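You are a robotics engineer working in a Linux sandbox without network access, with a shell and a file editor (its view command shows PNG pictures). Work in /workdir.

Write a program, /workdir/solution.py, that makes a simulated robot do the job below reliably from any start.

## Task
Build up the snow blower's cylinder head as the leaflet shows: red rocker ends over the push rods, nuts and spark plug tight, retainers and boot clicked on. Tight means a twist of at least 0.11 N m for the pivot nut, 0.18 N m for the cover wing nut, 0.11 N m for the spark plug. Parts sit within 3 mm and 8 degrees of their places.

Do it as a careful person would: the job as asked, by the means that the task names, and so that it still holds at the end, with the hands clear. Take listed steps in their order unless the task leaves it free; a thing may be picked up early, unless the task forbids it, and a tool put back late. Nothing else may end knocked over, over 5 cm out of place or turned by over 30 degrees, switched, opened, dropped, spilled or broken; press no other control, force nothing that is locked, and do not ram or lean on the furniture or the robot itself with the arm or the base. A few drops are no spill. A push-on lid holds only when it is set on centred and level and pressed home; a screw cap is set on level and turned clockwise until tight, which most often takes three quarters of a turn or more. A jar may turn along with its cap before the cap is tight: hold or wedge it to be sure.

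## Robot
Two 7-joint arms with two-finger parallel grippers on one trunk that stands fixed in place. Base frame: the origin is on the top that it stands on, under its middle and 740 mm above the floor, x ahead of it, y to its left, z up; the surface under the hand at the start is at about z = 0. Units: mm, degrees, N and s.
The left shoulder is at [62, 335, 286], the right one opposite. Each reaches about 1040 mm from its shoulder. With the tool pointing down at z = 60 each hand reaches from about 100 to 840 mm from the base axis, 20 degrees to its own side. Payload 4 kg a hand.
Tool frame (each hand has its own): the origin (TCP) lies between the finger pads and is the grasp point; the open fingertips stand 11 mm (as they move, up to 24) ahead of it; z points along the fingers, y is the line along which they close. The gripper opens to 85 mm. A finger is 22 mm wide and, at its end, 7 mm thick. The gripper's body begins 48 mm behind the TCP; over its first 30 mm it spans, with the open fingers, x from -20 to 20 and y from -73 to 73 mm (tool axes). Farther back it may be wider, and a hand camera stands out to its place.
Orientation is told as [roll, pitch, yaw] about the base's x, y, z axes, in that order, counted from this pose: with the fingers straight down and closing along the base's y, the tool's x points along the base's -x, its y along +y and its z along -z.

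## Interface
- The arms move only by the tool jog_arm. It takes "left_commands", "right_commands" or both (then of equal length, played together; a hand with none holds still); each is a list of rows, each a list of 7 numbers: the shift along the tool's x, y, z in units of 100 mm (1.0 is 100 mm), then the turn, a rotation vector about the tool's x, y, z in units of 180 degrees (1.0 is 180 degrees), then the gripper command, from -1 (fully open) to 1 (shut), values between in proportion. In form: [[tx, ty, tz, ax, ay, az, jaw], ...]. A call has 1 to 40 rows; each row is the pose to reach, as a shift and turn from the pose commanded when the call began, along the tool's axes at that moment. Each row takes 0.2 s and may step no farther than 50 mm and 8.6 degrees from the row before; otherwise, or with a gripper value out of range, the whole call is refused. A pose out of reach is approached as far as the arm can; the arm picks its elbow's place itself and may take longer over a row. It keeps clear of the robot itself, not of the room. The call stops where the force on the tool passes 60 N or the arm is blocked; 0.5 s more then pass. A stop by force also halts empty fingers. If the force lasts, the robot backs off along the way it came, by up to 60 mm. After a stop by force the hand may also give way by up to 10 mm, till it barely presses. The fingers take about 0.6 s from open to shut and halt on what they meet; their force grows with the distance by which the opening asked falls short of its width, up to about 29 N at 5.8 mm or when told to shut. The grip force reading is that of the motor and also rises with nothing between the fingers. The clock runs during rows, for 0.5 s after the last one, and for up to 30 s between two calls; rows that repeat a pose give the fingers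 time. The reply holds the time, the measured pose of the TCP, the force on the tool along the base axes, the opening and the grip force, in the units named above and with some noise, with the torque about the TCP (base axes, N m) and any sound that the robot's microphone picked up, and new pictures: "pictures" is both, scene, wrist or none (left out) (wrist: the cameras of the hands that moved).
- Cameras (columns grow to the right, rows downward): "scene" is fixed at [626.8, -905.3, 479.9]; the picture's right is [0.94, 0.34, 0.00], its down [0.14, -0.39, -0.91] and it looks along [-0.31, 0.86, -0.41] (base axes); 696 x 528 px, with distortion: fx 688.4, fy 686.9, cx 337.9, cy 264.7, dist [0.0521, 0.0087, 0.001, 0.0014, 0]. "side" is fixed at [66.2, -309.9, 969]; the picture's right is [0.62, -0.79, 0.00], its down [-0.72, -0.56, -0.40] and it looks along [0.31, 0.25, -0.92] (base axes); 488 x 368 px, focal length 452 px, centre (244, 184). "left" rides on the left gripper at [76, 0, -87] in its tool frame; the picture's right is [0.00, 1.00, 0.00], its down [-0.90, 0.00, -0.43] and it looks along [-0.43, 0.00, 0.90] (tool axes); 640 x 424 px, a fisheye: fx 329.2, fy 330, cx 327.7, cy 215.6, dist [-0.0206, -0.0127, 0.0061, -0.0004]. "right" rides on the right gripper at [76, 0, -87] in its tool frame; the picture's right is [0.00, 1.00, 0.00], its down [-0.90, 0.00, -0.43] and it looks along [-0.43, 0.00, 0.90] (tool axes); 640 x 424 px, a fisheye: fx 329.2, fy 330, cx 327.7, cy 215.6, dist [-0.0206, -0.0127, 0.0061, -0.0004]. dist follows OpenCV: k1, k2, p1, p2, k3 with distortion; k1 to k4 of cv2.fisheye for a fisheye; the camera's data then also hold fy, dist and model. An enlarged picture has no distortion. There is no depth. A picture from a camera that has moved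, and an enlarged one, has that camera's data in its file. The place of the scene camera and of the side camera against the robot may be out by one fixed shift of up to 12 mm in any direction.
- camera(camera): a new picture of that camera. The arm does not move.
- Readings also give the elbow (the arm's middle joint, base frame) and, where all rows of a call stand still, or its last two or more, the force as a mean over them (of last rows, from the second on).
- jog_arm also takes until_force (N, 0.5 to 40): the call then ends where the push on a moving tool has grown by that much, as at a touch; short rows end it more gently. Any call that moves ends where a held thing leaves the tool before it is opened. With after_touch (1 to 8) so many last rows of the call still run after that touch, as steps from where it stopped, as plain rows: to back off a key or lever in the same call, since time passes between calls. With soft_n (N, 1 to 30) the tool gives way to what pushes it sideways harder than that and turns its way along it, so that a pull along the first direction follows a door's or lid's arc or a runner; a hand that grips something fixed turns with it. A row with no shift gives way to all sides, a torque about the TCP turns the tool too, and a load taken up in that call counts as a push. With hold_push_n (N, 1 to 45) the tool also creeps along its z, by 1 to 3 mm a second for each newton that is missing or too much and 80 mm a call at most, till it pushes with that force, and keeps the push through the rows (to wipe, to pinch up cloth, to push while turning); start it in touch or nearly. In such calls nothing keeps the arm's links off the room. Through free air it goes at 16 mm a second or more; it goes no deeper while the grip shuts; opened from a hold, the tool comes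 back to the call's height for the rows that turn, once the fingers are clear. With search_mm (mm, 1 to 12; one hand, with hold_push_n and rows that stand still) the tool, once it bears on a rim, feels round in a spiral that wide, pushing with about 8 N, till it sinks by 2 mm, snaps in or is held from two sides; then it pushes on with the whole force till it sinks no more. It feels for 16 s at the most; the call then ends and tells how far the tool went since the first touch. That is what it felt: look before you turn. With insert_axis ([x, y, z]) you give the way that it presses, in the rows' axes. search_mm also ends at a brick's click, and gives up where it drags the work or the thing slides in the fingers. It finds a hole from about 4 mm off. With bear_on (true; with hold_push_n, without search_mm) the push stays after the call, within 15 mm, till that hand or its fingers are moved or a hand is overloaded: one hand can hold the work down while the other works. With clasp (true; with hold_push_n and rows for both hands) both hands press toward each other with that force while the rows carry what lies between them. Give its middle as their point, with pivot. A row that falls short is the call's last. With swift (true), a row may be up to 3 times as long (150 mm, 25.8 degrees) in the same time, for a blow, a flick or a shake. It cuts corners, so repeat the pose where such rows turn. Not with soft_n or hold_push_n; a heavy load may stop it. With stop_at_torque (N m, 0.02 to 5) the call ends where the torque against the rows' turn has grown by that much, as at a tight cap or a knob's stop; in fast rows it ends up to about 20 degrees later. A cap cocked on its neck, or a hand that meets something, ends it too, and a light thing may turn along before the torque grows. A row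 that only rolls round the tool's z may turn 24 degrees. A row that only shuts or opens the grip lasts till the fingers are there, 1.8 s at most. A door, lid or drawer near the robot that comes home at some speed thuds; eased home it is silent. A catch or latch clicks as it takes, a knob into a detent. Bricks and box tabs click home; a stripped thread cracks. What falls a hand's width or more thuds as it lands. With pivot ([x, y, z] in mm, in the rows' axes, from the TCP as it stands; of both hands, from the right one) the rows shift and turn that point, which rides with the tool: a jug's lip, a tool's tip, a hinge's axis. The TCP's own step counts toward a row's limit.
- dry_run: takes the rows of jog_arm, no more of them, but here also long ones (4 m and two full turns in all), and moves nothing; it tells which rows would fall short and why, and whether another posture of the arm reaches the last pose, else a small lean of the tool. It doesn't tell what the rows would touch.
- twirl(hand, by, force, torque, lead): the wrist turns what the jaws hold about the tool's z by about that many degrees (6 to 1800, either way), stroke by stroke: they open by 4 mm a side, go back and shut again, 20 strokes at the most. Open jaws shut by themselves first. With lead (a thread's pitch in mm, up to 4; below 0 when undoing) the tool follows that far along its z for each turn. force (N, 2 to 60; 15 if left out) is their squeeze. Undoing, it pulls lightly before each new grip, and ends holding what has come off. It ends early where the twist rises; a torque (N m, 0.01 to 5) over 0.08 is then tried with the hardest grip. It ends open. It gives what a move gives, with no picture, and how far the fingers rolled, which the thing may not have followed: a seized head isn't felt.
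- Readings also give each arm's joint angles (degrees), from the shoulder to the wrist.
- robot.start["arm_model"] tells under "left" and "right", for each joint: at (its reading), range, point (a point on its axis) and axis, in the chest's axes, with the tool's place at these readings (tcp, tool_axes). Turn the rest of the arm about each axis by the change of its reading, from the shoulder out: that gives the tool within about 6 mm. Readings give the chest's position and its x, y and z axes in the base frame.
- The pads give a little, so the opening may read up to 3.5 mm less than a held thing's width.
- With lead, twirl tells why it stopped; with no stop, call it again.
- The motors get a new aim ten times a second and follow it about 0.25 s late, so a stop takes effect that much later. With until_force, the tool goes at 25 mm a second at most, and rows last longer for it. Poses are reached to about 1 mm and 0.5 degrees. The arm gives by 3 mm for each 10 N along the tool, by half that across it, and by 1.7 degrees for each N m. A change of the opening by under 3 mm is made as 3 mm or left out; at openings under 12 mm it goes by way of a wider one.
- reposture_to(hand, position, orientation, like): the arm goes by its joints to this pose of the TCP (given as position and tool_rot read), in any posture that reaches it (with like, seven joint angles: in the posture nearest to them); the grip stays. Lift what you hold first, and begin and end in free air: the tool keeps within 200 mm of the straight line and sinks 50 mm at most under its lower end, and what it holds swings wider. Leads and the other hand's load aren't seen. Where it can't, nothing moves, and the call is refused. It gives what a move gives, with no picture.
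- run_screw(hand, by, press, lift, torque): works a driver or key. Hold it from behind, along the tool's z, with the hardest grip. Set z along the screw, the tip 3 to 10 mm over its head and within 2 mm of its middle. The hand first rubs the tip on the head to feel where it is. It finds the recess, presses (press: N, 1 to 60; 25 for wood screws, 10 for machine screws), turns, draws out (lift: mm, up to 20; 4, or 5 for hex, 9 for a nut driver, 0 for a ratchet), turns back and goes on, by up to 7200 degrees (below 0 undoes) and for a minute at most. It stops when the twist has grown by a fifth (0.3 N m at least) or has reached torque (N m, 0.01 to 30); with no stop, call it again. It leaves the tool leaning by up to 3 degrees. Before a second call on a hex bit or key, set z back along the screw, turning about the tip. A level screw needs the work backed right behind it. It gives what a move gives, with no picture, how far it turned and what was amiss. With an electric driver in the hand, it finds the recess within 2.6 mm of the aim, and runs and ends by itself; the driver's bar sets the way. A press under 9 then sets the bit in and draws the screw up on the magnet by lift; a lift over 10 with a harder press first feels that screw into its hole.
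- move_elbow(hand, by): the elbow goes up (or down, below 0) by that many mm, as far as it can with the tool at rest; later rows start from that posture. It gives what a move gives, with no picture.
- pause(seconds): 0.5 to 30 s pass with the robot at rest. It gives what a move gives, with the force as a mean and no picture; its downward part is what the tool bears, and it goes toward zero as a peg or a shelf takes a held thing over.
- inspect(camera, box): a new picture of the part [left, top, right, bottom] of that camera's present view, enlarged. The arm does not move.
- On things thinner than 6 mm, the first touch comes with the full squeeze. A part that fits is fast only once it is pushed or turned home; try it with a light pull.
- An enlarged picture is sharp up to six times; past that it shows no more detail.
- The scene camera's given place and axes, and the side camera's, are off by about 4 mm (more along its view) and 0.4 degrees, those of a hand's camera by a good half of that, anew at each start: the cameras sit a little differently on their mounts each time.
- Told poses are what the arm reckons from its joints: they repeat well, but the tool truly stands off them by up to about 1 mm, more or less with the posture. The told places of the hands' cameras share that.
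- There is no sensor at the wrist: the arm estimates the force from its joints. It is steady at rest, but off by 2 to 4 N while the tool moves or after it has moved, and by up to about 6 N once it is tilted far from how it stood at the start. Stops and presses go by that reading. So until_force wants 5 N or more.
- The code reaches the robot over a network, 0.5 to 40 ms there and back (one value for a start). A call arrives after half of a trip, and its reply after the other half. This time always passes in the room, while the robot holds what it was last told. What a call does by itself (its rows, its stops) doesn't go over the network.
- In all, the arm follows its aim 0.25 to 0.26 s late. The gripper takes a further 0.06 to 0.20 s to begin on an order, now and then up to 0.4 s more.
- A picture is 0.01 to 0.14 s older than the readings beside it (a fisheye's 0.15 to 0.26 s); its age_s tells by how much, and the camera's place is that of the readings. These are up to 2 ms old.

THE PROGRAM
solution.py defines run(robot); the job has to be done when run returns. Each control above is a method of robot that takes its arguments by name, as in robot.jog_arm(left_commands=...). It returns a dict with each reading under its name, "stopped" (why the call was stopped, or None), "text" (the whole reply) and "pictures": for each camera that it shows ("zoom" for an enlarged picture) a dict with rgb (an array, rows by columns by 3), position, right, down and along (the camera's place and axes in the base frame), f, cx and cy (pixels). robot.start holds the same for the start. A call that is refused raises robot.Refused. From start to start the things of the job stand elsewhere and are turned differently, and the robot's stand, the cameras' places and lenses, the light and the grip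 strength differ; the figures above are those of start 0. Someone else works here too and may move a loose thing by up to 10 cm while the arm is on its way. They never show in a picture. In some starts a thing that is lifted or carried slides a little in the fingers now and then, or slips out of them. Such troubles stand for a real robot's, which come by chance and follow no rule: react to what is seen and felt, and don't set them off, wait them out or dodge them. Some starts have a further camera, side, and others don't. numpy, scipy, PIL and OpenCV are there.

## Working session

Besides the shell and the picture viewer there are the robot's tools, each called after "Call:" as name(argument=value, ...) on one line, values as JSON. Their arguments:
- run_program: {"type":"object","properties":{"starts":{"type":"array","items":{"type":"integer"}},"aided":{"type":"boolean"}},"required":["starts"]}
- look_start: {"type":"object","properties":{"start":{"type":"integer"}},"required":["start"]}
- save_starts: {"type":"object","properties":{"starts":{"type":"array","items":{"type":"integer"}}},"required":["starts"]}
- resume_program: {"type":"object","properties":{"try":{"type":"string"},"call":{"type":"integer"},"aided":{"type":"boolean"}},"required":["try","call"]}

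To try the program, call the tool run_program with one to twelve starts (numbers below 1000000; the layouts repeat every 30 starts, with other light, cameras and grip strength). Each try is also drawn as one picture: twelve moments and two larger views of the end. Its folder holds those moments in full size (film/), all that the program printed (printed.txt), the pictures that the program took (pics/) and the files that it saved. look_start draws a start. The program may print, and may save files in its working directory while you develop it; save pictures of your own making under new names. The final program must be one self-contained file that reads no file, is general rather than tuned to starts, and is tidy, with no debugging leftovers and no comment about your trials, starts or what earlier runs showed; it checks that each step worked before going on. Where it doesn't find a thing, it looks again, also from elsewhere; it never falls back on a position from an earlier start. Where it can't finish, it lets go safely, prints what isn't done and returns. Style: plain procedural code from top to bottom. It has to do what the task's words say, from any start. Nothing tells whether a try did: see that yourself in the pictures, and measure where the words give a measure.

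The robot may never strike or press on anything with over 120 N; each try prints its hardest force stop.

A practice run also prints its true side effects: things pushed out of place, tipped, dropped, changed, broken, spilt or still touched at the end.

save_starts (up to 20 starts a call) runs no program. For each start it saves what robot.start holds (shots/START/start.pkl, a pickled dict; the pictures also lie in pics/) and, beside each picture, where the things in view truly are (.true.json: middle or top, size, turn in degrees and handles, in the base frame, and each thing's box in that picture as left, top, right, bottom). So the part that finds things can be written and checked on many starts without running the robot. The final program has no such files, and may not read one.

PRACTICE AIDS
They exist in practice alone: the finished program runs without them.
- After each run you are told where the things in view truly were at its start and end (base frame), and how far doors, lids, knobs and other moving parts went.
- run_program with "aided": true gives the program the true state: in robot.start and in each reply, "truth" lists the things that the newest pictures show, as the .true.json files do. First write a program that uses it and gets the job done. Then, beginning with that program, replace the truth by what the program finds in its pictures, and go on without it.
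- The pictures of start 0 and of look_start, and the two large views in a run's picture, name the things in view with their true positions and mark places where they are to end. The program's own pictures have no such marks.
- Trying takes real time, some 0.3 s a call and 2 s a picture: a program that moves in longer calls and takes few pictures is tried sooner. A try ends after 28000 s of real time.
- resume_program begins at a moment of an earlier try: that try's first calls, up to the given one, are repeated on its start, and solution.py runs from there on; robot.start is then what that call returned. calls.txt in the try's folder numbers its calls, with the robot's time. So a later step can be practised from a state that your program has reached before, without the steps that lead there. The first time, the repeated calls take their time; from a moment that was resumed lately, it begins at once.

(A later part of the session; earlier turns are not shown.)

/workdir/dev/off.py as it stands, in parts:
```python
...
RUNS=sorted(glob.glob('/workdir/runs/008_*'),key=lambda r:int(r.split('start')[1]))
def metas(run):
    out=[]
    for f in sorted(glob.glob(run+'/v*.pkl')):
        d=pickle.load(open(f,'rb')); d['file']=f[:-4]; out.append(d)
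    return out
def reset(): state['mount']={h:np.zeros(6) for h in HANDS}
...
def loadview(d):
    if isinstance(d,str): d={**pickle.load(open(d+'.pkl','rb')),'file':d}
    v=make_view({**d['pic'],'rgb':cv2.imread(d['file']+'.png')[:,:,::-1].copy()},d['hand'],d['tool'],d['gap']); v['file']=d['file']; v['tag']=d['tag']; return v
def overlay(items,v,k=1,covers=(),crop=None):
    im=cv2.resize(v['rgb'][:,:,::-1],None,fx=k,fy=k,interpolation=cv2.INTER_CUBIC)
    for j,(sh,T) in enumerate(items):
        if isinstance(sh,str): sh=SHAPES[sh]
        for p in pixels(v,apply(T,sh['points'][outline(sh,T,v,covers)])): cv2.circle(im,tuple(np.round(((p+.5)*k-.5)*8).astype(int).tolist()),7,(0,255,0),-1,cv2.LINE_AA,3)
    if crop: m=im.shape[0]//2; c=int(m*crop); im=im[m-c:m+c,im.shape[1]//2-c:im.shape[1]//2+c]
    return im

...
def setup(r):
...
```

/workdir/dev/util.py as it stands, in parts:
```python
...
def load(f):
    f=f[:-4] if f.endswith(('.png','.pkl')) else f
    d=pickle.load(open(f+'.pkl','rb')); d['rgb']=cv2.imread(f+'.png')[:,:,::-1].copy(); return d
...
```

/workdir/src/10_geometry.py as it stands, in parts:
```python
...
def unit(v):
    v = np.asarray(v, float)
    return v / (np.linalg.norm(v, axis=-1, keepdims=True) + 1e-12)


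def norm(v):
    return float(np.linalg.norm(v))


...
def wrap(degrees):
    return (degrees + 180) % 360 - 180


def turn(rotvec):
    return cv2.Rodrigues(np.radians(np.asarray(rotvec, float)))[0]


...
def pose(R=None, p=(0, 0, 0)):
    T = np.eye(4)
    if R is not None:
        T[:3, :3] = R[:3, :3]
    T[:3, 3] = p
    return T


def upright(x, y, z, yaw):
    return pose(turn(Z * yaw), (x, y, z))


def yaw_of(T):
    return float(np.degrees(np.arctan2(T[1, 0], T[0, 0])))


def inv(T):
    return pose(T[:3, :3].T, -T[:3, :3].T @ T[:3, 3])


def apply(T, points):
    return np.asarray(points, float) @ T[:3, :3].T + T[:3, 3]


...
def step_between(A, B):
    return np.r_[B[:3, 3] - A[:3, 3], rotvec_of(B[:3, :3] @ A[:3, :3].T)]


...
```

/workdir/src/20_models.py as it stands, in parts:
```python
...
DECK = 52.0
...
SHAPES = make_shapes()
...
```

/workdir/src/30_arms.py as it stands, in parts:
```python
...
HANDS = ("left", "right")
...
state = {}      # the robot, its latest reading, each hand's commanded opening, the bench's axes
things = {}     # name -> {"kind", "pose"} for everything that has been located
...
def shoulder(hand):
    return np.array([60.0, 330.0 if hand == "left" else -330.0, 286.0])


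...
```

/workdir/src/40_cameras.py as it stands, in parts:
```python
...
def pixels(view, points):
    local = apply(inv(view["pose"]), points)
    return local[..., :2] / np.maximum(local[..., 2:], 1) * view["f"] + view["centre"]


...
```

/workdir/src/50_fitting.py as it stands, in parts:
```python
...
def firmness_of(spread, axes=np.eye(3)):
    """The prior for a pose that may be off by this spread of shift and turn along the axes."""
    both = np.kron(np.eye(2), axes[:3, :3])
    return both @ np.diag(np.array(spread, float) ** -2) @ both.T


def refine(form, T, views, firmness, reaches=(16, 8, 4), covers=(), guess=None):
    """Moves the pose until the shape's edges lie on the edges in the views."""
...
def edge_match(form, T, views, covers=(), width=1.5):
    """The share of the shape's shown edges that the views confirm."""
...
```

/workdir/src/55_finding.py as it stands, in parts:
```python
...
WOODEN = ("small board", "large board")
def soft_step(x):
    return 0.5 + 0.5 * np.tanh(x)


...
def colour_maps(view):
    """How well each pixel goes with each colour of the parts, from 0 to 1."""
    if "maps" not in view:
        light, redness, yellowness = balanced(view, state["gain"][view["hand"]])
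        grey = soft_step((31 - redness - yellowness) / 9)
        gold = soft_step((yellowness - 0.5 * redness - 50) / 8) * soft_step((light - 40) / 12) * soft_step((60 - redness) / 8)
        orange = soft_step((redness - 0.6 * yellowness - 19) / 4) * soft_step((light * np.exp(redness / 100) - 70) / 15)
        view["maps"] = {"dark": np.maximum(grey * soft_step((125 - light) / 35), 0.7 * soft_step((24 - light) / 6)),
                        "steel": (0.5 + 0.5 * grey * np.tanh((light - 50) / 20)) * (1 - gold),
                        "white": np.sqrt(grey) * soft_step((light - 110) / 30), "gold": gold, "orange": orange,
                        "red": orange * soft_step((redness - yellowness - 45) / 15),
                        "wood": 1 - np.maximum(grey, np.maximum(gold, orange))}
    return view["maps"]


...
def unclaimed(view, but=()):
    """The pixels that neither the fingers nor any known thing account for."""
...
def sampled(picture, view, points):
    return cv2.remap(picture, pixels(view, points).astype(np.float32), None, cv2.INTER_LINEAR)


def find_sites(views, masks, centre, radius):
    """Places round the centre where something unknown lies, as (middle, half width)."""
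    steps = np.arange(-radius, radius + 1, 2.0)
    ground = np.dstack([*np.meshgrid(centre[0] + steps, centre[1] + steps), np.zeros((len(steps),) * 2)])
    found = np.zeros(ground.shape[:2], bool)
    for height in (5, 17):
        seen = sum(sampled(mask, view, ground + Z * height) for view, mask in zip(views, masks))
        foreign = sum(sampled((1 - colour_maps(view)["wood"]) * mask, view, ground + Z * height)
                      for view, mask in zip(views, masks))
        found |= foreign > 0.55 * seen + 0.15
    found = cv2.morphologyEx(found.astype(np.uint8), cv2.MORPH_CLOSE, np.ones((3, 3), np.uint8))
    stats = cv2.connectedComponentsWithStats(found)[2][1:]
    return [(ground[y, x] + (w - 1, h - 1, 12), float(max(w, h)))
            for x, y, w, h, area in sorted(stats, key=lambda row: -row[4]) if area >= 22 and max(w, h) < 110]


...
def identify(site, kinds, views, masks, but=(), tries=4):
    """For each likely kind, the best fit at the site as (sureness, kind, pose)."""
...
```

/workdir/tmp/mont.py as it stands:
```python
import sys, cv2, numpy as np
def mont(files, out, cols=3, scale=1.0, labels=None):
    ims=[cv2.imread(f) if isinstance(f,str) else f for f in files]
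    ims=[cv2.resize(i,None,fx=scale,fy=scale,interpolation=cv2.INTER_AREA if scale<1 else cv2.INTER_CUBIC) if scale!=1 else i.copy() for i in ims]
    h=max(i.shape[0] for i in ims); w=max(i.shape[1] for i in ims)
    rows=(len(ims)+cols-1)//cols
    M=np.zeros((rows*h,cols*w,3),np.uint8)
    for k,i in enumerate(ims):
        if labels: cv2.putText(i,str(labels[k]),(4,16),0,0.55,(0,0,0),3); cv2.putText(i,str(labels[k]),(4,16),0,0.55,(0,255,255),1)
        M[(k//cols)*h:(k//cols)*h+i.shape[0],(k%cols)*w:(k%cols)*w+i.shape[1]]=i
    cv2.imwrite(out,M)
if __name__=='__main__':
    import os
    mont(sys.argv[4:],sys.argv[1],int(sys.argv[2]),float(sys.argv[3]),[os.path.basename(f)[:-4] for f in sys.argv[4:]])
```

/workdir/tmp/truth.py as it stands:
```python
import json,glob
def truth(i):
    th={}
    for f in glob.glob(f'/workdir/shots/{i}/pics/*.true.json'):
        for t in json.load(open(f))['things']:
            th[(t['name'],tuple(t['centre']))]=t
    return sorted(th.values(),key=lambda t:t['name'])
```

```bash
cd /workdir; export OMP_NUM_THREADS=1; python3 - <<'E'
import re
p='src/55_finding.py'; s=open(p).read()
s=s.replace('''                        "red": orange * soft_step((redness - yellowness - 45) / 15),
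''','''                        "red": orange * soft_step((redness - yellowness - 45) / 15), "grey": grey,
                        "board": np.maximum(soft_step((redness - 25) / 3) * (1 - orange), 0.5 * orange),
''')
open(p,'w').write(s)
E
cat > src/57_survey.py <<'E'


# --------------------------------------------------------------------------------------
# Locating the head, the boards and the leaflet
# --------------------------------------------------------------------------------------

BENCH_COLOUR, DECK_COLOUR = np.array([177.0, 150.0, 110.6]), np.array([155.0, 155.0, 155.0])
LEVEL = (4, 4, 1.0, 0.1, 0.1, 3)    # how far the pose of a thing that stands flat on the bench may be off


def level_grid(centre, radius, step, height=0.0):
    steps = np.arange(-radius, radius + 1, float(step))
    return np.dstack([*np.meshgrid(centre[0] + steps, centre[1] + steps), np.full((len(steps),) * 2, float(height))])


def colour_gain(views, grid, colour):
    """The factors that give the surface under this grid its known colour."""
    seen = np.concatenate([sampled(view["smooth"], view, grid).reshape(-1, 3) for view in views])
    return colour / np.median(seen[(seen.max(axis=1) < 245) & (seen.max(axis=1) > 5)], axis=0)


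def find_rectangle(views, colour, size, grid, allowed, yaws=range(0, 180, 3)):
    """The pose on the grid at which a rectangle of this colour stands out best from what is round it."""
    masks = [unclaimed(view, [name for name in things if things[name]["kind"] not in ("trunk", "arm base")]) for view in views]
    seen = sum(sampled(mask, view, grid) for view, mask in zip(views, masks))
    picture = sum(sampled((2 * colour_maps(view)[colour] - 1) * mask, view, grid) for view, mask in zip(views, masks))
    picture /= np.maximum(seen, 1)
    step = grid[0, 1, 0] - grid[0, 0, 0]
    offsets = level_grid((0, 0), step * int((norm(size) / 2 + 25) / step), step)
    best = (-np.inf, None)
    for yaw in yaws:
        beyond = (np.abs(offsets @ turn(Z * yaw))[..., :2] - np.array(size) / 2).max(axis=2)
        within, round_it = (beyond < 0) & (beyond > -35), (beyond > 0) & (beyond < 18)
        kernel = np.float32(within / within.sum() - round_it / round_it.sum())
        scores = np.where(allowed, cv2.filter2D(picture, -1, kernel, borderType=cv2.BORDER_CONSTANT), -np.inf)
        if scores.max() > best[0]:
            best = (scores.max(), upright(*grid.reshape(-1, 3)[scores.argmax(), :2], 0, yaw))
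    return best[1]


def fit_level(kind, starts, views, covers=()):
    """The best fit of a thing that stands on the bench, from these starting poses, as (edge match, pose)."""
    poses = [refine(SHAPES[kind], T, views, firmness_of((12, 12, 1, 0.1, 0.1, 6)), (14, 8, 4, 3), covers) for T in starts]
    return max([(edge_match(SHAPES[kind], T, views, covers), T) for T in poses], key=lambda fit: fit[0])


def find_head(views, centre, radius):
    grid = level_grid(centre, radius + 130, 4, DECK)
    T = find_rectangle(views, "grey", (168, 118), grid, np.linalg.norm(grid[..., :2] - centre[:2], axis=2) < radius)
    return fit_level("head", [T, T @ upright(0, 0, 0, 180)], views)


def find_furnishings(views):
    """Locates the head, the boards to its left and right and the leaflet behind them. Tells whether all were seen."""
    state["gain"] = {views[0]["hand"]: colour_gain(views, level_grid((330, -120), 230, 8), BENCH_COLOUR)}
    head_match, head = find_head(views, np.array([330.0, -170.0, 0]), 330)
    grid = level_grid(head[:3, 3], 540, 4, 12)
    away = grid - head[:3, 3]
    beside = (np.linalg.norm(away, axis=2) > 150) & (np.linalg.norm(away, axis=2) < 390)
    boards = [find_rectangle(views, "board", size, grid, beside & (side * away @ unit([-0.4, 1, 0]) > 110))
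              for size, side in (((200, 170), 1), ((220, 170), -1))]
    row = np.degrees(np.arctan2(*(boards[1] - boards[0])[1::-1, 3]))
    matches = [head_match]
    for name, T in zip(WOODEN, boards):
        match, T = fit_level(name, [T @ upright(0, 0, 0, 90 * round(wrap(row - yaw_of(T)) / 90))], views,
                             [(SHAPES["head"]["solids"], head)])
        things[name] = {"kind": name, "pose": T}
        matches.append(match)
    things["head"] = {"kind": "head", "pose": head}
    state["bench"] = bench = upright(*things["small board"]["pose"][:2, 3], 0, yaw_of(things["small board"]["pose"]))
    grid = level_grid(apply(bench, (380, 190, 0)), 400, 4)
    T = find_rectangle(views, "white", (420, 60), grid, np.abs(apply(inv(bench), grid)[..., :2] - (380, 190)).max(axis=2) < 70,
                       yaw_of(bench) + np.arange(-20, 21, 2))
    match, T = fit_level("leaflet", [T @ pose(None, (0, -30, 0))], views)
    things["leaflet"] = {"kind": "leaflet", "pose": T}
    log("furnishings", np.round(matches + [match], 2))
    return min(matches) > 0.2
E
sed -i '/^LEVEL = /d' src/70_handling.py
cd dev; cat >> off.py <<'E'
def log(*a,fit=None): print(*a)
def bare():
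    things.clear(); things['trunk']=dict(kind='trunk',pose=np.eye(4)); reset()
    for h in HANDS: things[h+' base']=dict(kind='arm base',pose=pose(None,shoulder(h)*[1,1,0]))
E
cat > t_look.py <<'E'
from off import *
from truth import truth
cal=pickle.load(open('/workdir/dev/cal.pkl','rb')); ims=[]
for r in RUNS:
    M=metas(r); bare(); V=[loadview(d) for d in M if d['tag']=='lookout']; t0=time.time()
    find_furnishings(V); e=step_between(cal[r,'right'][1],things['head']['pose']); b=step_between(M[-1]['bench'],state['bench'])
    L=inv(state['bench'])@things['leaflet']['pose']; G=inv(state['bench'])@things['large board']['pose']
    print(r[-3:],'head',e[[0,1,5]],'bench',b[[0,1,5]],'leaf',L[:2,3],round(yaw_of(L)),'large',G[:2,3],round(yaw_of(G)),round(time.time()-t0,1))
    ims.append(overlay([(k,things[k]['pose']) for k in ('head','small board','large board','leaflet')],V[1]))
mont(ims,'../tmp/m.png',4,0.7)
E
python3 t_look.py
```

```text
furnishings [0.62 0.78 0.68 0.27]
rt0 head [ 0.25  2.27 -0.02] bench [ 0.12  2.65 -0.1 ] leaf [323.76 182.37] 6 large [482.57   1.27] 0 1.2
furnishings [0.69 0.81 0.78 0.26]
rt1 head [-0.61  6.    0.04] bench [-0.91  7.25 -0.46] leaf [308.56 168.84] -10 large [483.31   1.3 ] 0 1.2
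furnishings [0.65 0.78 0.72 0.23]
rt4 head [1.99 0.11 0.13] bench [ 1.4  -0.04  0.16] leaf [342.59 195.47] -4 large [480.37   3.94] 0 1.2
furnishings [0.57 0.73 0.63 0.27]
rt5 head [-1.   -0.61 -0.12] bench [-1.46 -0.42 -0.12] leaf [410.52 204.32] 3 large [498.39  -0.73] -11 1.2
furnishings [0.6  0.7  0.63 0.28]
rt6 head [0.35 1.92 0.18] bench [-0.52  2.78 -0.16] leaf [381.98 221.45] 6 large [482.19   1.17] 0 1.1
furnishings [0.71 0.76 0.72 0.21]
rt8 head [-1.87  2.12  0.31] bench [-2.46  2.6   0.08] leaf [313.09 216.66] 6 large [505.73  12.55] -7 1.1
furnishings [0.67 0.79 0.71 0.23]
t10 head [-2.64 -1.05 -0.22] bench [-2.17 -0.63 -0.25] leaf [316.51 193.08] 6 large [480.67   0.92] 0 1.1
furnishings [0.67 0.79 0.68 0.23]
t14 head [ 3.58 -1.39 -0.1 ] bench [ 3.44 -0.68 -0.25] leaf [374.52 212.16] 13 large [480.93   1.56] 0 1.1
furnishings [0.6  0.69 0.6  0.23]
t17 head [-0.33  0.12  0.  ] bench [ 0.73 -0.34 -0.05] leaf [316.71 177.12] -2 large [480.49   0.77] 0 1.1
furnishings [0.61 0.65 0.69 0.27]
t20 head [ 1.37  3.19 -0.15] bench [ 1.9   4.74 -0.42] leaf [401.19 210.87] 9 large [493.21 -13.82] -6 1.2
furnishings [0.63 0.72 0.7  0.33]
t22 head [4.33 3.45 0.03] bench [ 4.64  5.19 -0.49] leaf [382.66 216.14] -1 large [482.11   1.46] 0 1.1
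furnishings [0.7  0.77 0.77 0.19]
t23 head [-2.49  1.59 -0.21] bench [-1.52  3.   -0.41] leaf [315.35 206.84] 6 large [481.56   0.91] 0 1.1
```

View /workdir/tmp/m.png

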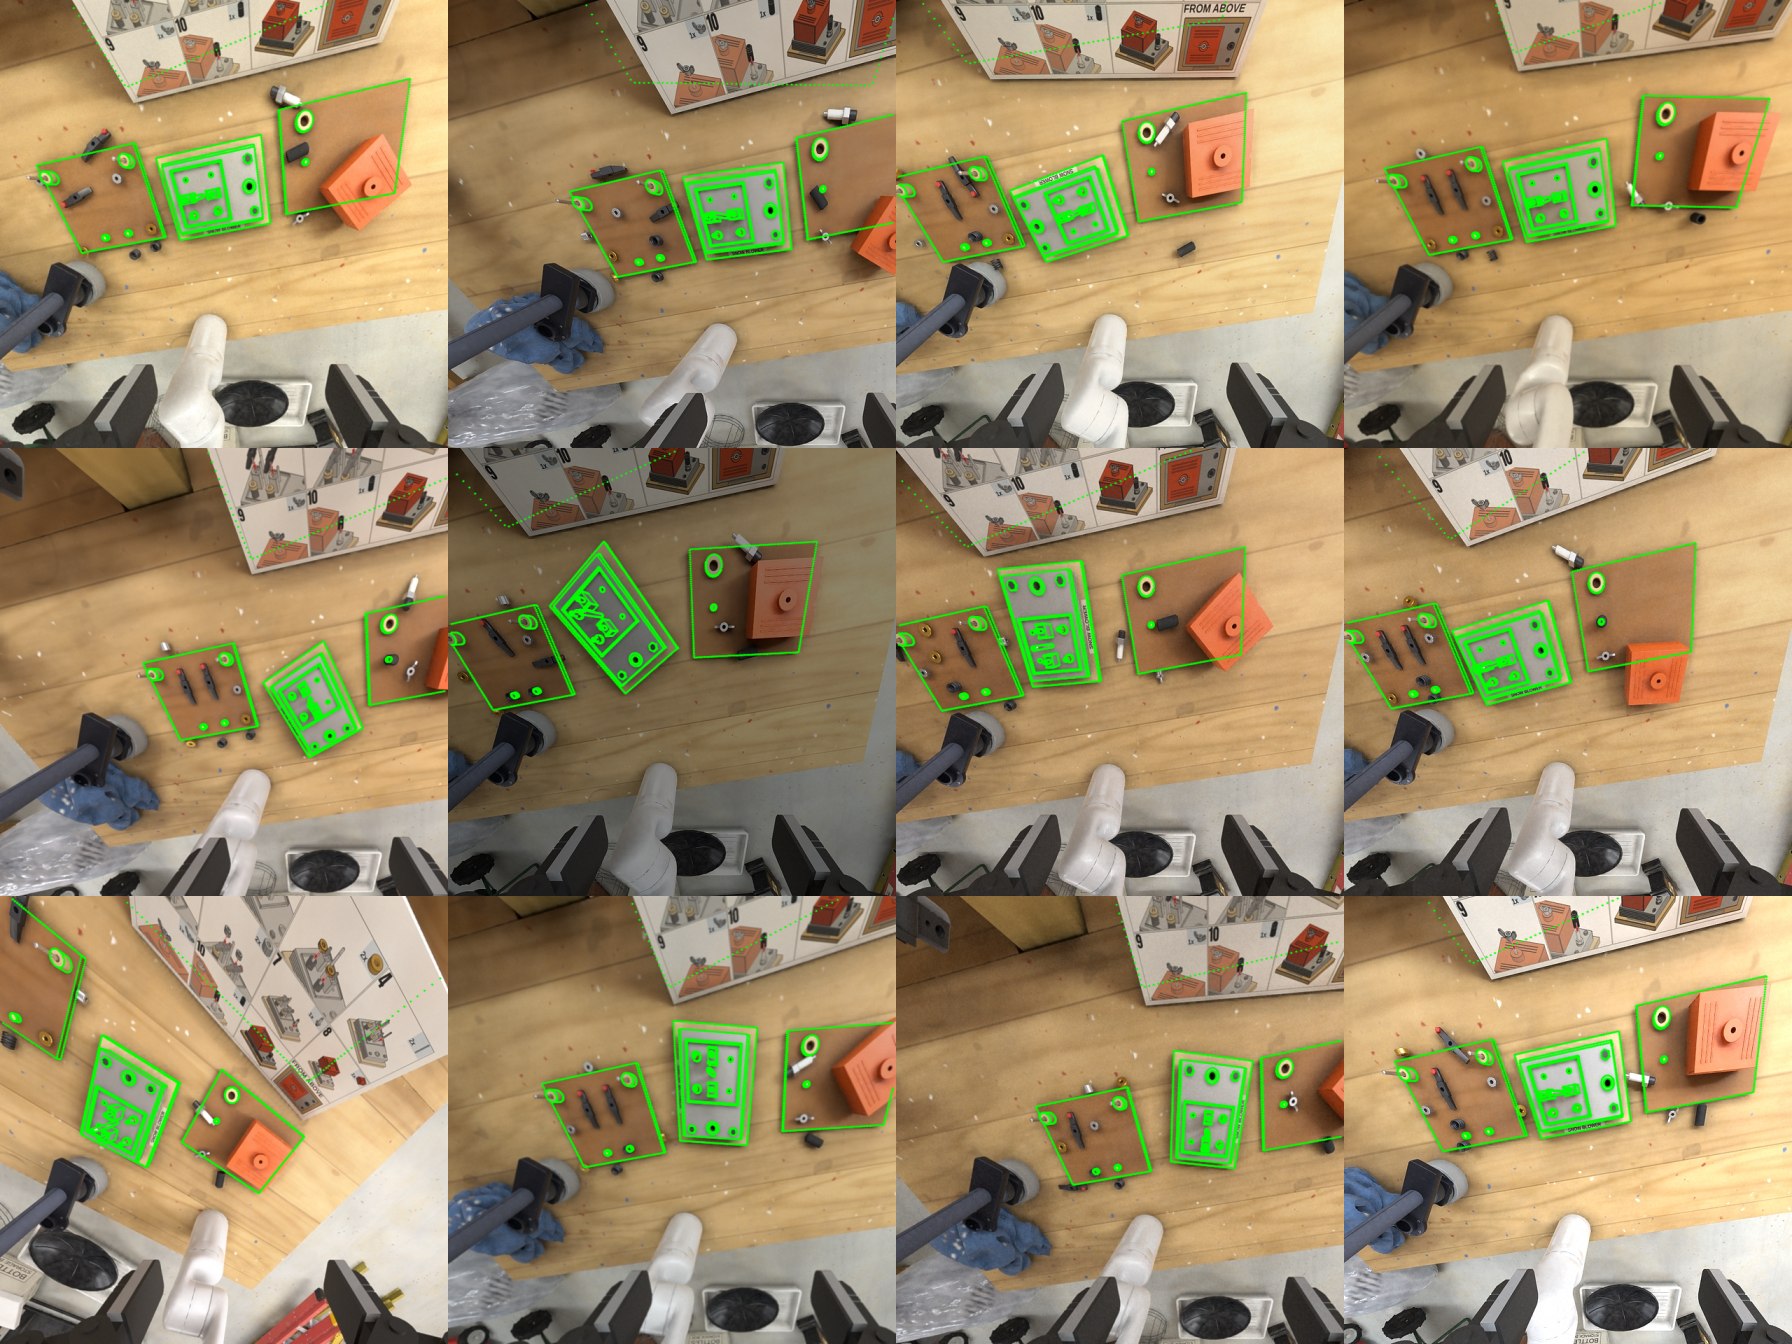

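```bash
cd /workdir; export OMP_NUM_THREADS=1; python3 - <<'E'
p='src/57_survey.py'; s=open(p).read()
s=s.replace('''find_rectangle(views, "white", (420, 60)''','''find_rectangle(views, "foreign", (430, 40)''').replace("pose(None, (0, -30, 0))","pose(None, (0, -20, 0))")
s=s.replace("(380, 190)).max","(380, 175)).max")
open(p,'w').write(s)
p='src/55_finding.py'; s=open(p).read()
s=s.replace('''                        "wood": 1 - np.maximum(grey, np.maximum(gold, orange))}''','''                        "foreign": foreign, "wood": 1 - foreign}''')
s=s.replace('''        view["maps"] = {''','''        foreign = np.maximum(grey, np.maximum(gold, orange))
        view["maps"] = {''')
s=s.replace('''sampled((1 - colour_maps(view)["wood"]) * mask''','''sampled(colour_maps(view)["foreign"] * mask''')
open(p,'w').write(s)
E
cd dev; sed -i "s/4,0.7)/4,0.55)/" t_look.py; python3 t_look.py | paste - - | cut -c1-200
```

```text
furnishings [0.62 0.78 0.68 0.85]	rt0 head [ 0.25  2.27 -0.02] bench [ 0.12  2.65 -0.1 ] leaf [331.5  140.16] 0 large [482.57   1.27] 0 1.2
furnishings [0.69 0.81 0.78 0.64]	rt1 head [-0.61  6.    0.04] bench [-0.91  7.25 -0.46] leaf [365.74 162.15] 2 large [483.31   1.3 ] 0 1.1
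furnishings [0.65 0.78 0.72 0.65]	rt4 head [1.99 0.11 0.13] bench [ 1.4  -0.04  0.16] leaf [348.75 152.06] -10 large [480.37   3.94] 0 1.1
furnishings [0.57 0.73 0.63 0.86]	rt5 head [-1.   -0.61 -0.12] bench [-1.46 -0.42 -0.12] leaf [410.86 155.66] -5 large [498.39  -0.73] -11 1.1
furnishings [0.6  0.7  0.63 0.86]	rt6 head [0.35 1.92 0.18] bench [-0.52  2.78 -0.16] leaf [378.69 177.76] -1 large [482.19   1.17] 0 1.0
furnishings [0.71 0.76 0.72 0.86]	rt8 head [-1.87  2.12  0.31] bench [-2.46  2.6   0.08] leaf [349.1  171.22] -2 large [505.73  12.55] -7 1.0
furnishings [0.67 0.79 0.71 0.87]	t10 head [-2.64 -1.05 -0.22] bench [-2.17 -0.63 -0.25] leaf [343.86 151.43] -1 large [480.67   0.92] 0 1.0
furnishings [0.67 0.79 0.68 0.91]	t14 head [ 3.58 -1.39 -0.1 ] bench [ 3.44 -0.68 -0.25] leaf [405.94 168.38] 4 large [480.93   1.56] 0 1.1
furnishings [0.6  0.69 0.6  0.53]	t17 head [-0.33  0.12  0.  ] bench [ 0.73 -0.34 -0.05] leaf [347.18 139.01] -7 large [480.49   0.77] 0 1.0
furnishings [0.61 0.65 0.69 0.9 ]	t20 head [ 1.37  3.19 -0.15] bench [ 1.9   4.74 -0.42] leaf [406.44 166.23] 3 large [493.21 -13.82] -6 1.1
furnishings [0.63 0.72 0.7  0.86]	t22 head [4.33 3.45 0.03] bench [ 4.64  5.19 -0.49] leaf [381.53 173.29] -6 large [482.11   1.46] 0 1.0
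furnishings [0.7  0.77 0.77 0.72]	t23 head [-2.49  1.59 -0.21] bench [-1.52  3.   -0.41] leaf [334.7  160.82] 0 large [481.56   0.91] 0 1.1
```

View /workdir/tmp/m.png

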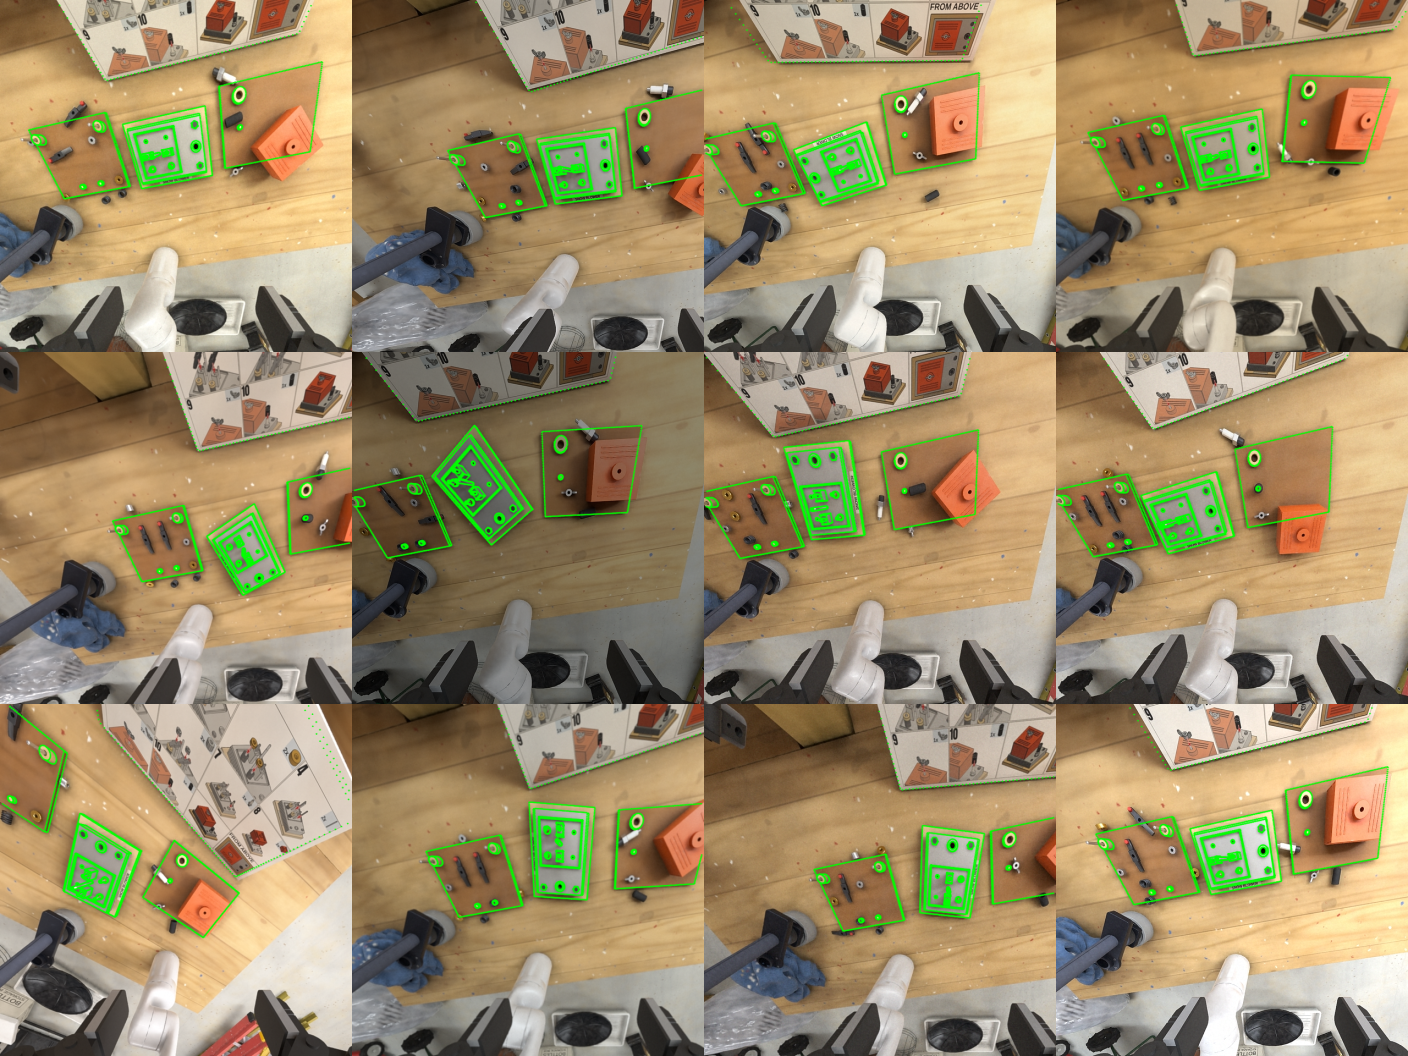

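```bash
cd /workdir; export OMP_NUM_THREADS=1; python3 - <<'E'
p='src/57_survey.py'; s=open(p).read()
s=s.replace('''[T @ pose(None, (0, -20, 0))], views)''','''[T @ pose(None, (x, -20, 0)) for x in (-20, 0, 20)], views)''')
open(p,'w').write(s)
E
cd dev; cat > t_zone.py <<'E'
from off import *
import off; off.log=lambda *a,**k:None
cal=pickle.load(open('/workdir/dev/cal.pkl','rb')); ims=[]
SM=['spring','retainer','nut','rocker']; LG=['cover','plug','boot','wing nut']
for r in RUNS[int(sys.argv[1])::2]:
    M=metas(r); bare(); V=[loadview(d) for d in M if d['tag']=='lookout']; find_furnishings(V); keep=dict(things)
    M,parts=setup(r); hd=things['head']; things.update(keep); things['head']=hd
    for z in WOODEN:
        V=[loadview(d) for d in M if d['tag']=='zone '+z and d['hand']=='right']; t0=time.time()
        things[z]['pose']=fit_level(z,[things[z]['pose']],V)[1]
        if z=='small board':
            for i,x in enumerate((-80,80)): things['rod %d'%i]=dict(kind='rod',pose=things[z]['pose']@pose(None,(x,60,45)))
        K=[unclaimed(v) for v in V]; c=things[z]['pose'][:3,3]
        S=find_sites(V,K,c,190); line=''
        ims.append(V[0]['rgb'][:,:,::-1].copy())
        for s in S:
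            cv2.circle(ims[-1],pixels(V[0],s[0]).astype(int).tolist(),int(s[1]*1.5),(0,255,0),1)
            near=min(parts,key=lambda n:norm((parts[n]['pose'][:3,3]-s[0])[:2])); d=norm((parts[near]['pose'][:3,3]-s[0])[:2])
            R=identify(s,SM if z=='small board' else LG,V,K,tries=2)
            line+=' [%s %.0f: %s]'%(near if d<30 else '-',s[1],' '.join('%s %.2f'%(k[:3],q) for q,k,T in R[:2]))
        print(r[-3:],line,round(time.time()-t0,1),flush=True)
mont(ims,'../tmp/m%s.png'%sys.argv[1],4,0.7)
E
python3 t_zone.py 0 > ../tmp/a0.txt & python3 t_zone.py 1 > ../tmp/a1.txt; wait; cat ../tmp/a0.txt ../tmp/a1.txt
```

```text
rt0  [rocker 2 35: roc 0.64 nut 0.59] [rocker 1 33: nut 0.65 roc 0.65] [retainer 1 13: ret 0.71] [retainer 2 11: ret 0.77] [spring 1 12: spr 0.73 nut 0.40] [nut 1 11: nut 0.73] [spring 2 11: spr 0.68 nut 0.33] [nut 2 9: nut 0.80] [- 8: nut 0.44] 2.8
rt0  [cover 1 77: cov 0.78] [- 28: win 0.22 plu 0.15] [plug 1 30: plu 0.73 win 0.51] [boot 1 22: boo 0.84] [wing nut 1 19: win 0.81] [- 15: win 0.24 plu 0.15] [- 69: ] [- 13: win 0.46 plu 0.38] 5.5
rt4  [rocker 1 28: roc 0.82 nut 0.49] [rocker 2 33: roc 0.78 nut 0.60] [spring 2 13: spr 0.73 nut 0.63] [retainer 2 11: ret 0.86] [retainer 1 12: ret 0.73] [nut 1 11: nut 0.83] [nut 2 9: nut 0.90] [spring 1 10: spr 0.74 nut 0.45] 2.8
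rt4  [cover 1 82: cov 0.72] [- 59: win 0.27 plu 0.14] [- 44: win 0.48 plu 0.41] [plug 1 35: plu 0.74 win 0.57] [boot 1 21: boo 0.86] [wing nut 1 16: win 0.84] [- 27: win 0.31 plu 0.19] 7.2
rt6  [rocker 1 29: roc 0.80 nut 0.53] [rocker 2 28: roc 0.79 nut 0.55] [retainer 1 13: ret 0.73] [retainer 2 12: ret 0.83] [spring 2 13: spr 0.79 nut 0.41] [nut 2 11: nut 0.72] [spring 1 11: spr 0.76 nut 0.39] [nut 1 10: nut 0.89] [- 9: nut 0.47] [- 7: nut 0.43] 3.2
rt6  [cover 1 87: cov 0.79] [- 71: win 0.47 plu 0.42] [plug 1 27: plu 0.77 win 0.48] [wing nut 1 16: win 0.86] [boot 1 11: boo 0.91] 4.8
t10  [rocker 1 32: roc 0.74 nut 0.45] [rocker 2 28: roc 0.79 nut 0.51] [retainer 2 12: ret 0.85] [spring 1 11: spr 0.83] [retainer 1 12: ret 0.85] [spring 2 12: spr 0.80] [nut 1 9: nut 0.89] [nut 2 9: nut 0.80] 2.0
t10  [cover 1 83: cov 0.81] [plug 1 27: plu 0.80 win 0.51] [boot 1 20: boo 0.89] [wing nut 1 13: win 0.81 plu 0.50] 3.0
t17  [rocker 1 37: roc 0.78 nut 0.54] [rocker 2 37: roc 0.77 nut 0.57] [spring 2 12: spr 0.73 nut 0.55] [retainer 2 11: ret 0.83] [retainer 1 11: ret 0.71] [spring 1 14: spr 0.77] [nut 1 11: nut 0.84] [nut 2 9: nut 0.78] [- 8: nut 0.47] [- 15: nut 0.41 spr 0.38] 3.1
t17  [cover 1 66: cov 0.71] [plug 1 33: plu 0.83 win 0.53] [boot 1 22: boo 0.90] [- 76: ] [wing nut 1 14: win 0.87] [- 14: win 0.49 plu 0.37] 6.0
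t22  [rocker 1 31: roc 0.79 spr 0.41] [rocker 2 30: roc 0.76 nut 0.56] [retainer 1 13: ret 0.81] [retainer 2 12: ret 0.71] [spring 2 11: spr 0.74 nut 0.46] [spring 1 10: spr 0.78 nut 0.52] [nut 1 13: nut 0.80] [nut 2 9: nut 0.87] [- 7: nut 0.43] 2.8
t22  [cover 1 82: cov 0.76] [- 82: ] [boot 1 22: boo 0.84] [wing nut 1 15: win 0.87 plu 0.46] 2.0
rt1  [rocker 1 30: roc 0.67 nut 0.55] [rocker 2 33: roc 0.83 nut 0.53] [retainer 1 13: ret 0.79] [spring 1 13: spr 0.80 nut 0.45] [retainer 2 13: ret 0.71] [nut 1 11: nut 0.79] [spring 2 11: spr 0.82] [nut 2 9: nut 0.91] [- 9: nut 0.46] 3.1
rt1  [cover 1 70: cov 0.77] [- 82: ] [boot 1 20: boo 0.87] [plug 1 26: plu 0.77 win 0.52] [wing nut 1 15: win 0.82] 5.4
rt5  [rocker 1 29: roc 0.76 nut 0.48] [rocker 2 28: roc 0.73 nut 0.49] [retainer 1 13: ret 0.74] [retainer 2 11: ret 0.82] [spring 1 13: spr 0.74 nut 0.34] [spring 2 13: spr 0.70 nut 0.58] [nut 1 10: nut 0.83] [nut 2 8: nut 0.87] [- 9: nut 0.46] 3.0
rt5  [cover 1 85: cov 0.72] [plug 1 30: plu 0.76 win 0.48] [boot 1 16: boo 0.80] [wing nut 1 14: win 0.81] 2.9
rt8  [rocker 1 28: roc 0.80 nut 0.57] [rocker 2 34: roc 0.79 nut 0.47] [retainer 2 13: ret 0.82] [retainer 1 12: ret 0.78] [nut 1 10: nut 0.74] [spring 2 10: spr 0.76] [spring 1 10: spr 0.76 nut 0.40] [nut 2 8: nut 0.90] 2.5
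rt8  [boot 1 21: boo 0.74] [- 18: win 0.21 plu 0.16] [- 13: win 0.46 plu 0.36] [wing nut 1 12: win 0.90] [- 11: win 0.22 plu 0.16] [- 24: plu 0.38 win 0.26] 3.4
t14  [rocker 1 29: roc 0.82 nut 0.55] [rocker 2 28: roc 0.79 nut 0.56] [retainer 1 13: ret 0.83] [retainer 2 12: ret 0.78] [spring 2 12: spr 0.72 nut 0.39] [nut 1 9: nut 0.87] [spring 1 11: spr 0.75 nut 0.39] [nut 2 9: nut 0.89] 2.5
t14  [cover 1 87: cov 0.75] [plug 1 29: plu 0.75 win 0.54] [boot 1 11: boo 0.83] [wing nut 1 12: win 0.86] [- 11: win 0.49 plu 0.38] 3.6
t20  [rocker 2 28: roc 0.72 nut 0.51] [rocker 1 28: roc 0.72 nut 0.55] [retainer 1 11: ret 0.71] [spring 1 11: spr 0.70 nut 0.39] [nut 2 10: nut 0.85] [spring 2 10: spr 0.72 nut 0.33] [nut 1 9: nut 0.85] [retainer 2 10: ret 0.69] [- 7: nut 0.45] 2.8
t20  [cover 1 77: cov 0.73] [plug 1 29: plu 0.78 win 0.53] [boot 1 21: boo 0.86] [- 66: win 0.28 plu 0.19] [wing nut 1 14: win 0.82] 4.8
t23  [rocker 1 29: roc 0.84 nut 0.55] [rocker 2 34: roc 0.68 nut 0.65] [retainer 2 11: ret 0.80] [spring 2 12: spr 0.81 nut 0.48] [retainer 1 11: ret 0.71] [nut 1 9: nut 0.88] [nut 2 9: nut 0.89] [spring 1 12: spr 0.78 nut 0.50] [- 8: nut 0.47] 2.4
t23  [cover 1 79: cov 0.75] [boot 1 21: boo 0.90] [plug 1 27: plu 0.82 win 0.51] [- 19: win 0.22 plu 0.16] [- 20: plu 0.51 win 0.44] [wing nut 1 18: win 0.82] [- 13: win 0.24 plu 0.14] [- 7: win 0.22] 5.0
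```

```bash
cd /workdir; python3 -c "
import cv2,numpy as np
a=cv2.imread('tmp/m0.png');b=cv2.imread('tmp/m1.png');h=448
t=[m[r*h:(r+1)*h,c*h:(c+1)*h] for m in (a,b) for r in range(3) for c in (1,3)]
cv2.imwrite('tmp/m.png',np.vstack([np.hstack(t[i:i+4]) for i in (0,4,8)]))"
```

```text
(no output)
```

View /workdir/tmp/m.png

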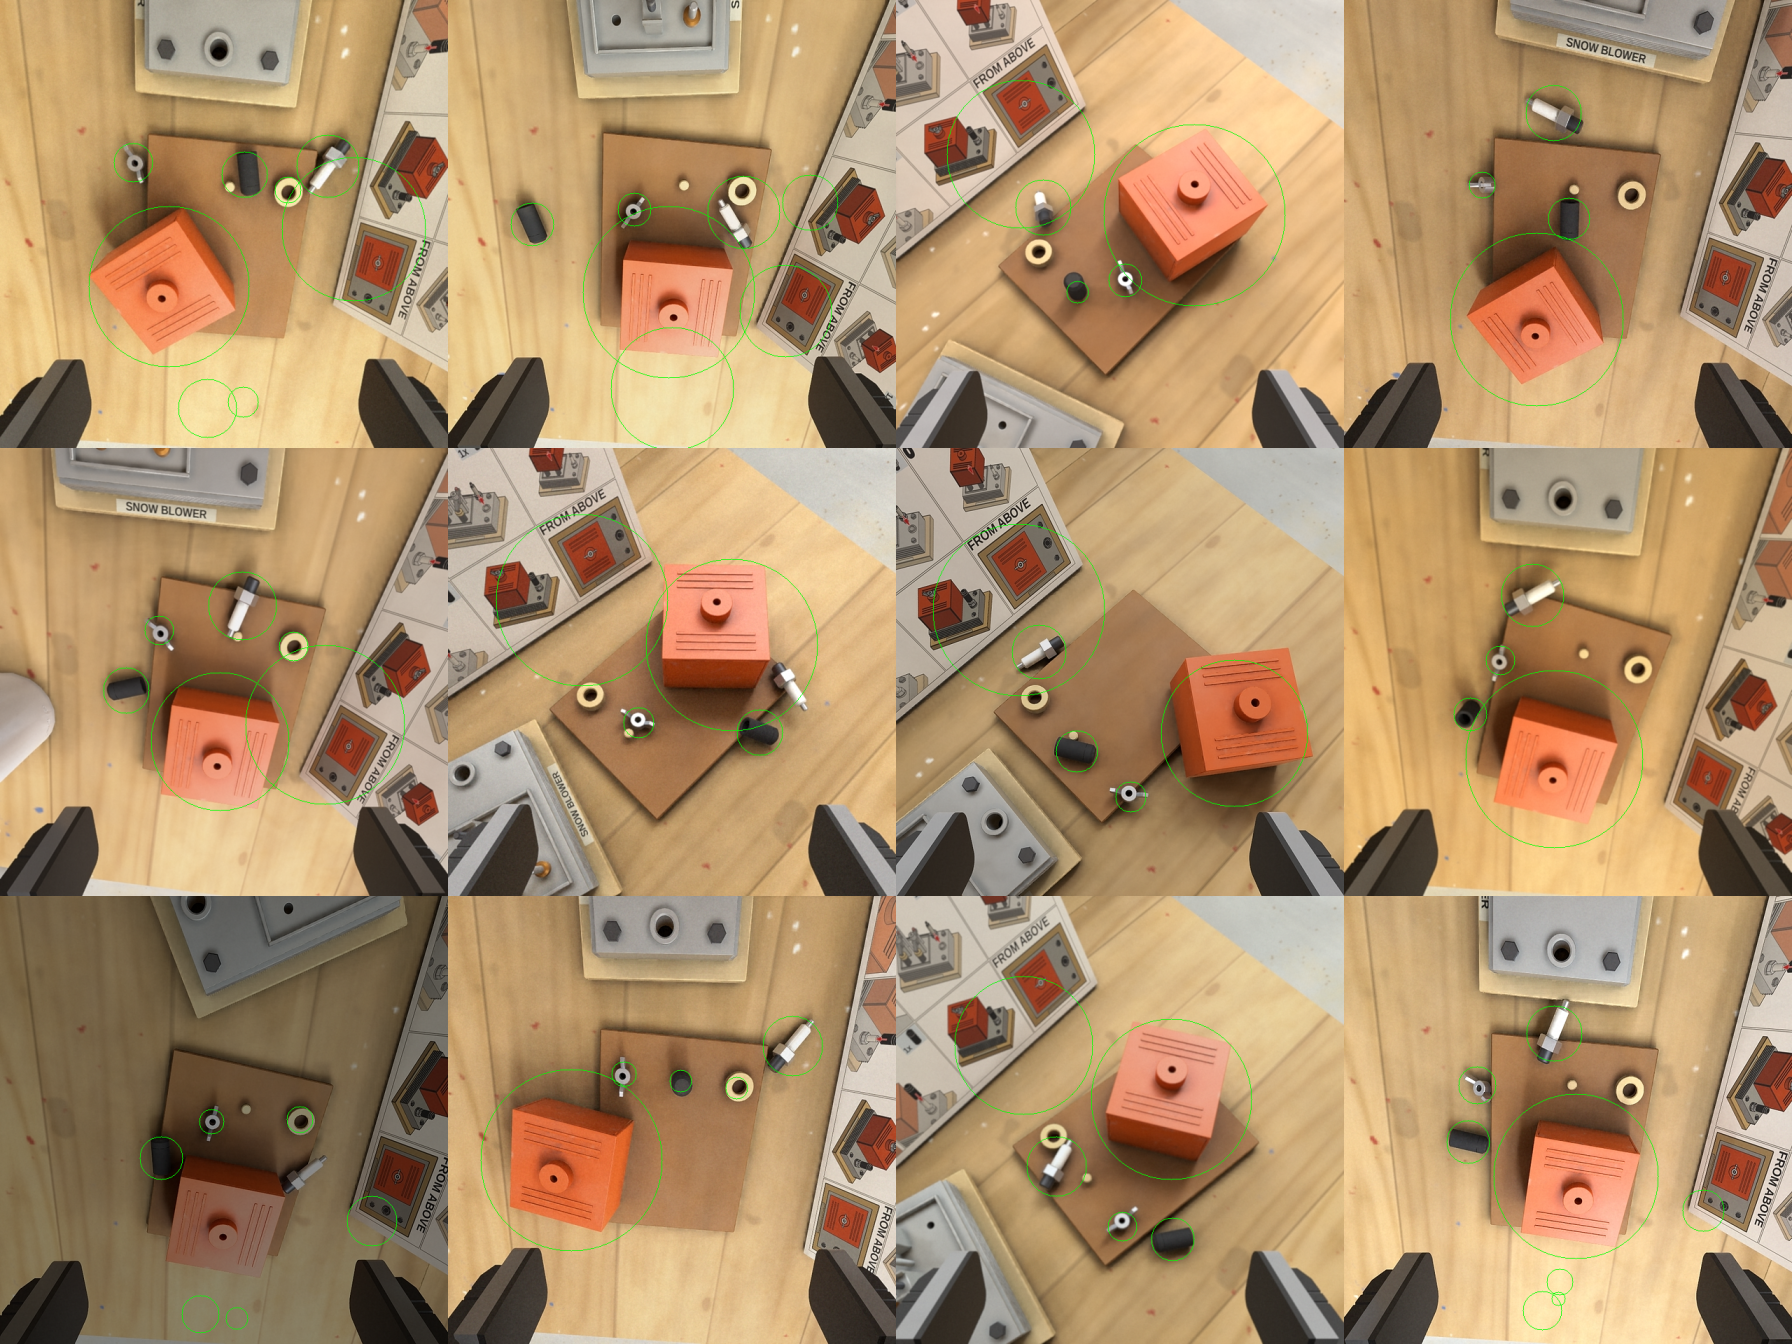

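```bash
cd /workdir/dev; export OMP_NUM_THREADS=1; python3 - <<'E'
from off import *
from truth import truth
print([t for t in truth(17) if t['name']=='leaflet'])
ims=[]
for r in (RUNS[8],RUNS[4]):
    M=metas(r); bare(); V=[loadview(d) for d in M if d['tag']=='lookout']; find_furnishings(V); keep=dict(things)
    M,parts=setup(r); things.update(keep)
    V2=[loadview(d) for d in M if d['tag']=='zone large board']
    for v in V[2:]+V2: ims.append(overlay([('leaflet',things['leaflet']['pose'])],v)*(0.6+0.4*unclaimed(v)[...,None]))
mont([i.astype(np.uint8) for i in ims],'../tmp/m.png',4,0.7)
E
```

```text
[{'name': 'leaflet', 'centre': [533.0, -158.0, 133.0], 'size': [420.0, 193.0, 265.0], 'yaw': -97.0, 'tilt': 0, 'foot_top_z': [0.0, 265.0], 'box': [-23, 56, 120, 372]}]
furnishings [0.6  0.69 0.6  0.54]
furnishings [0.6  0.7  0.63 0.86]
```

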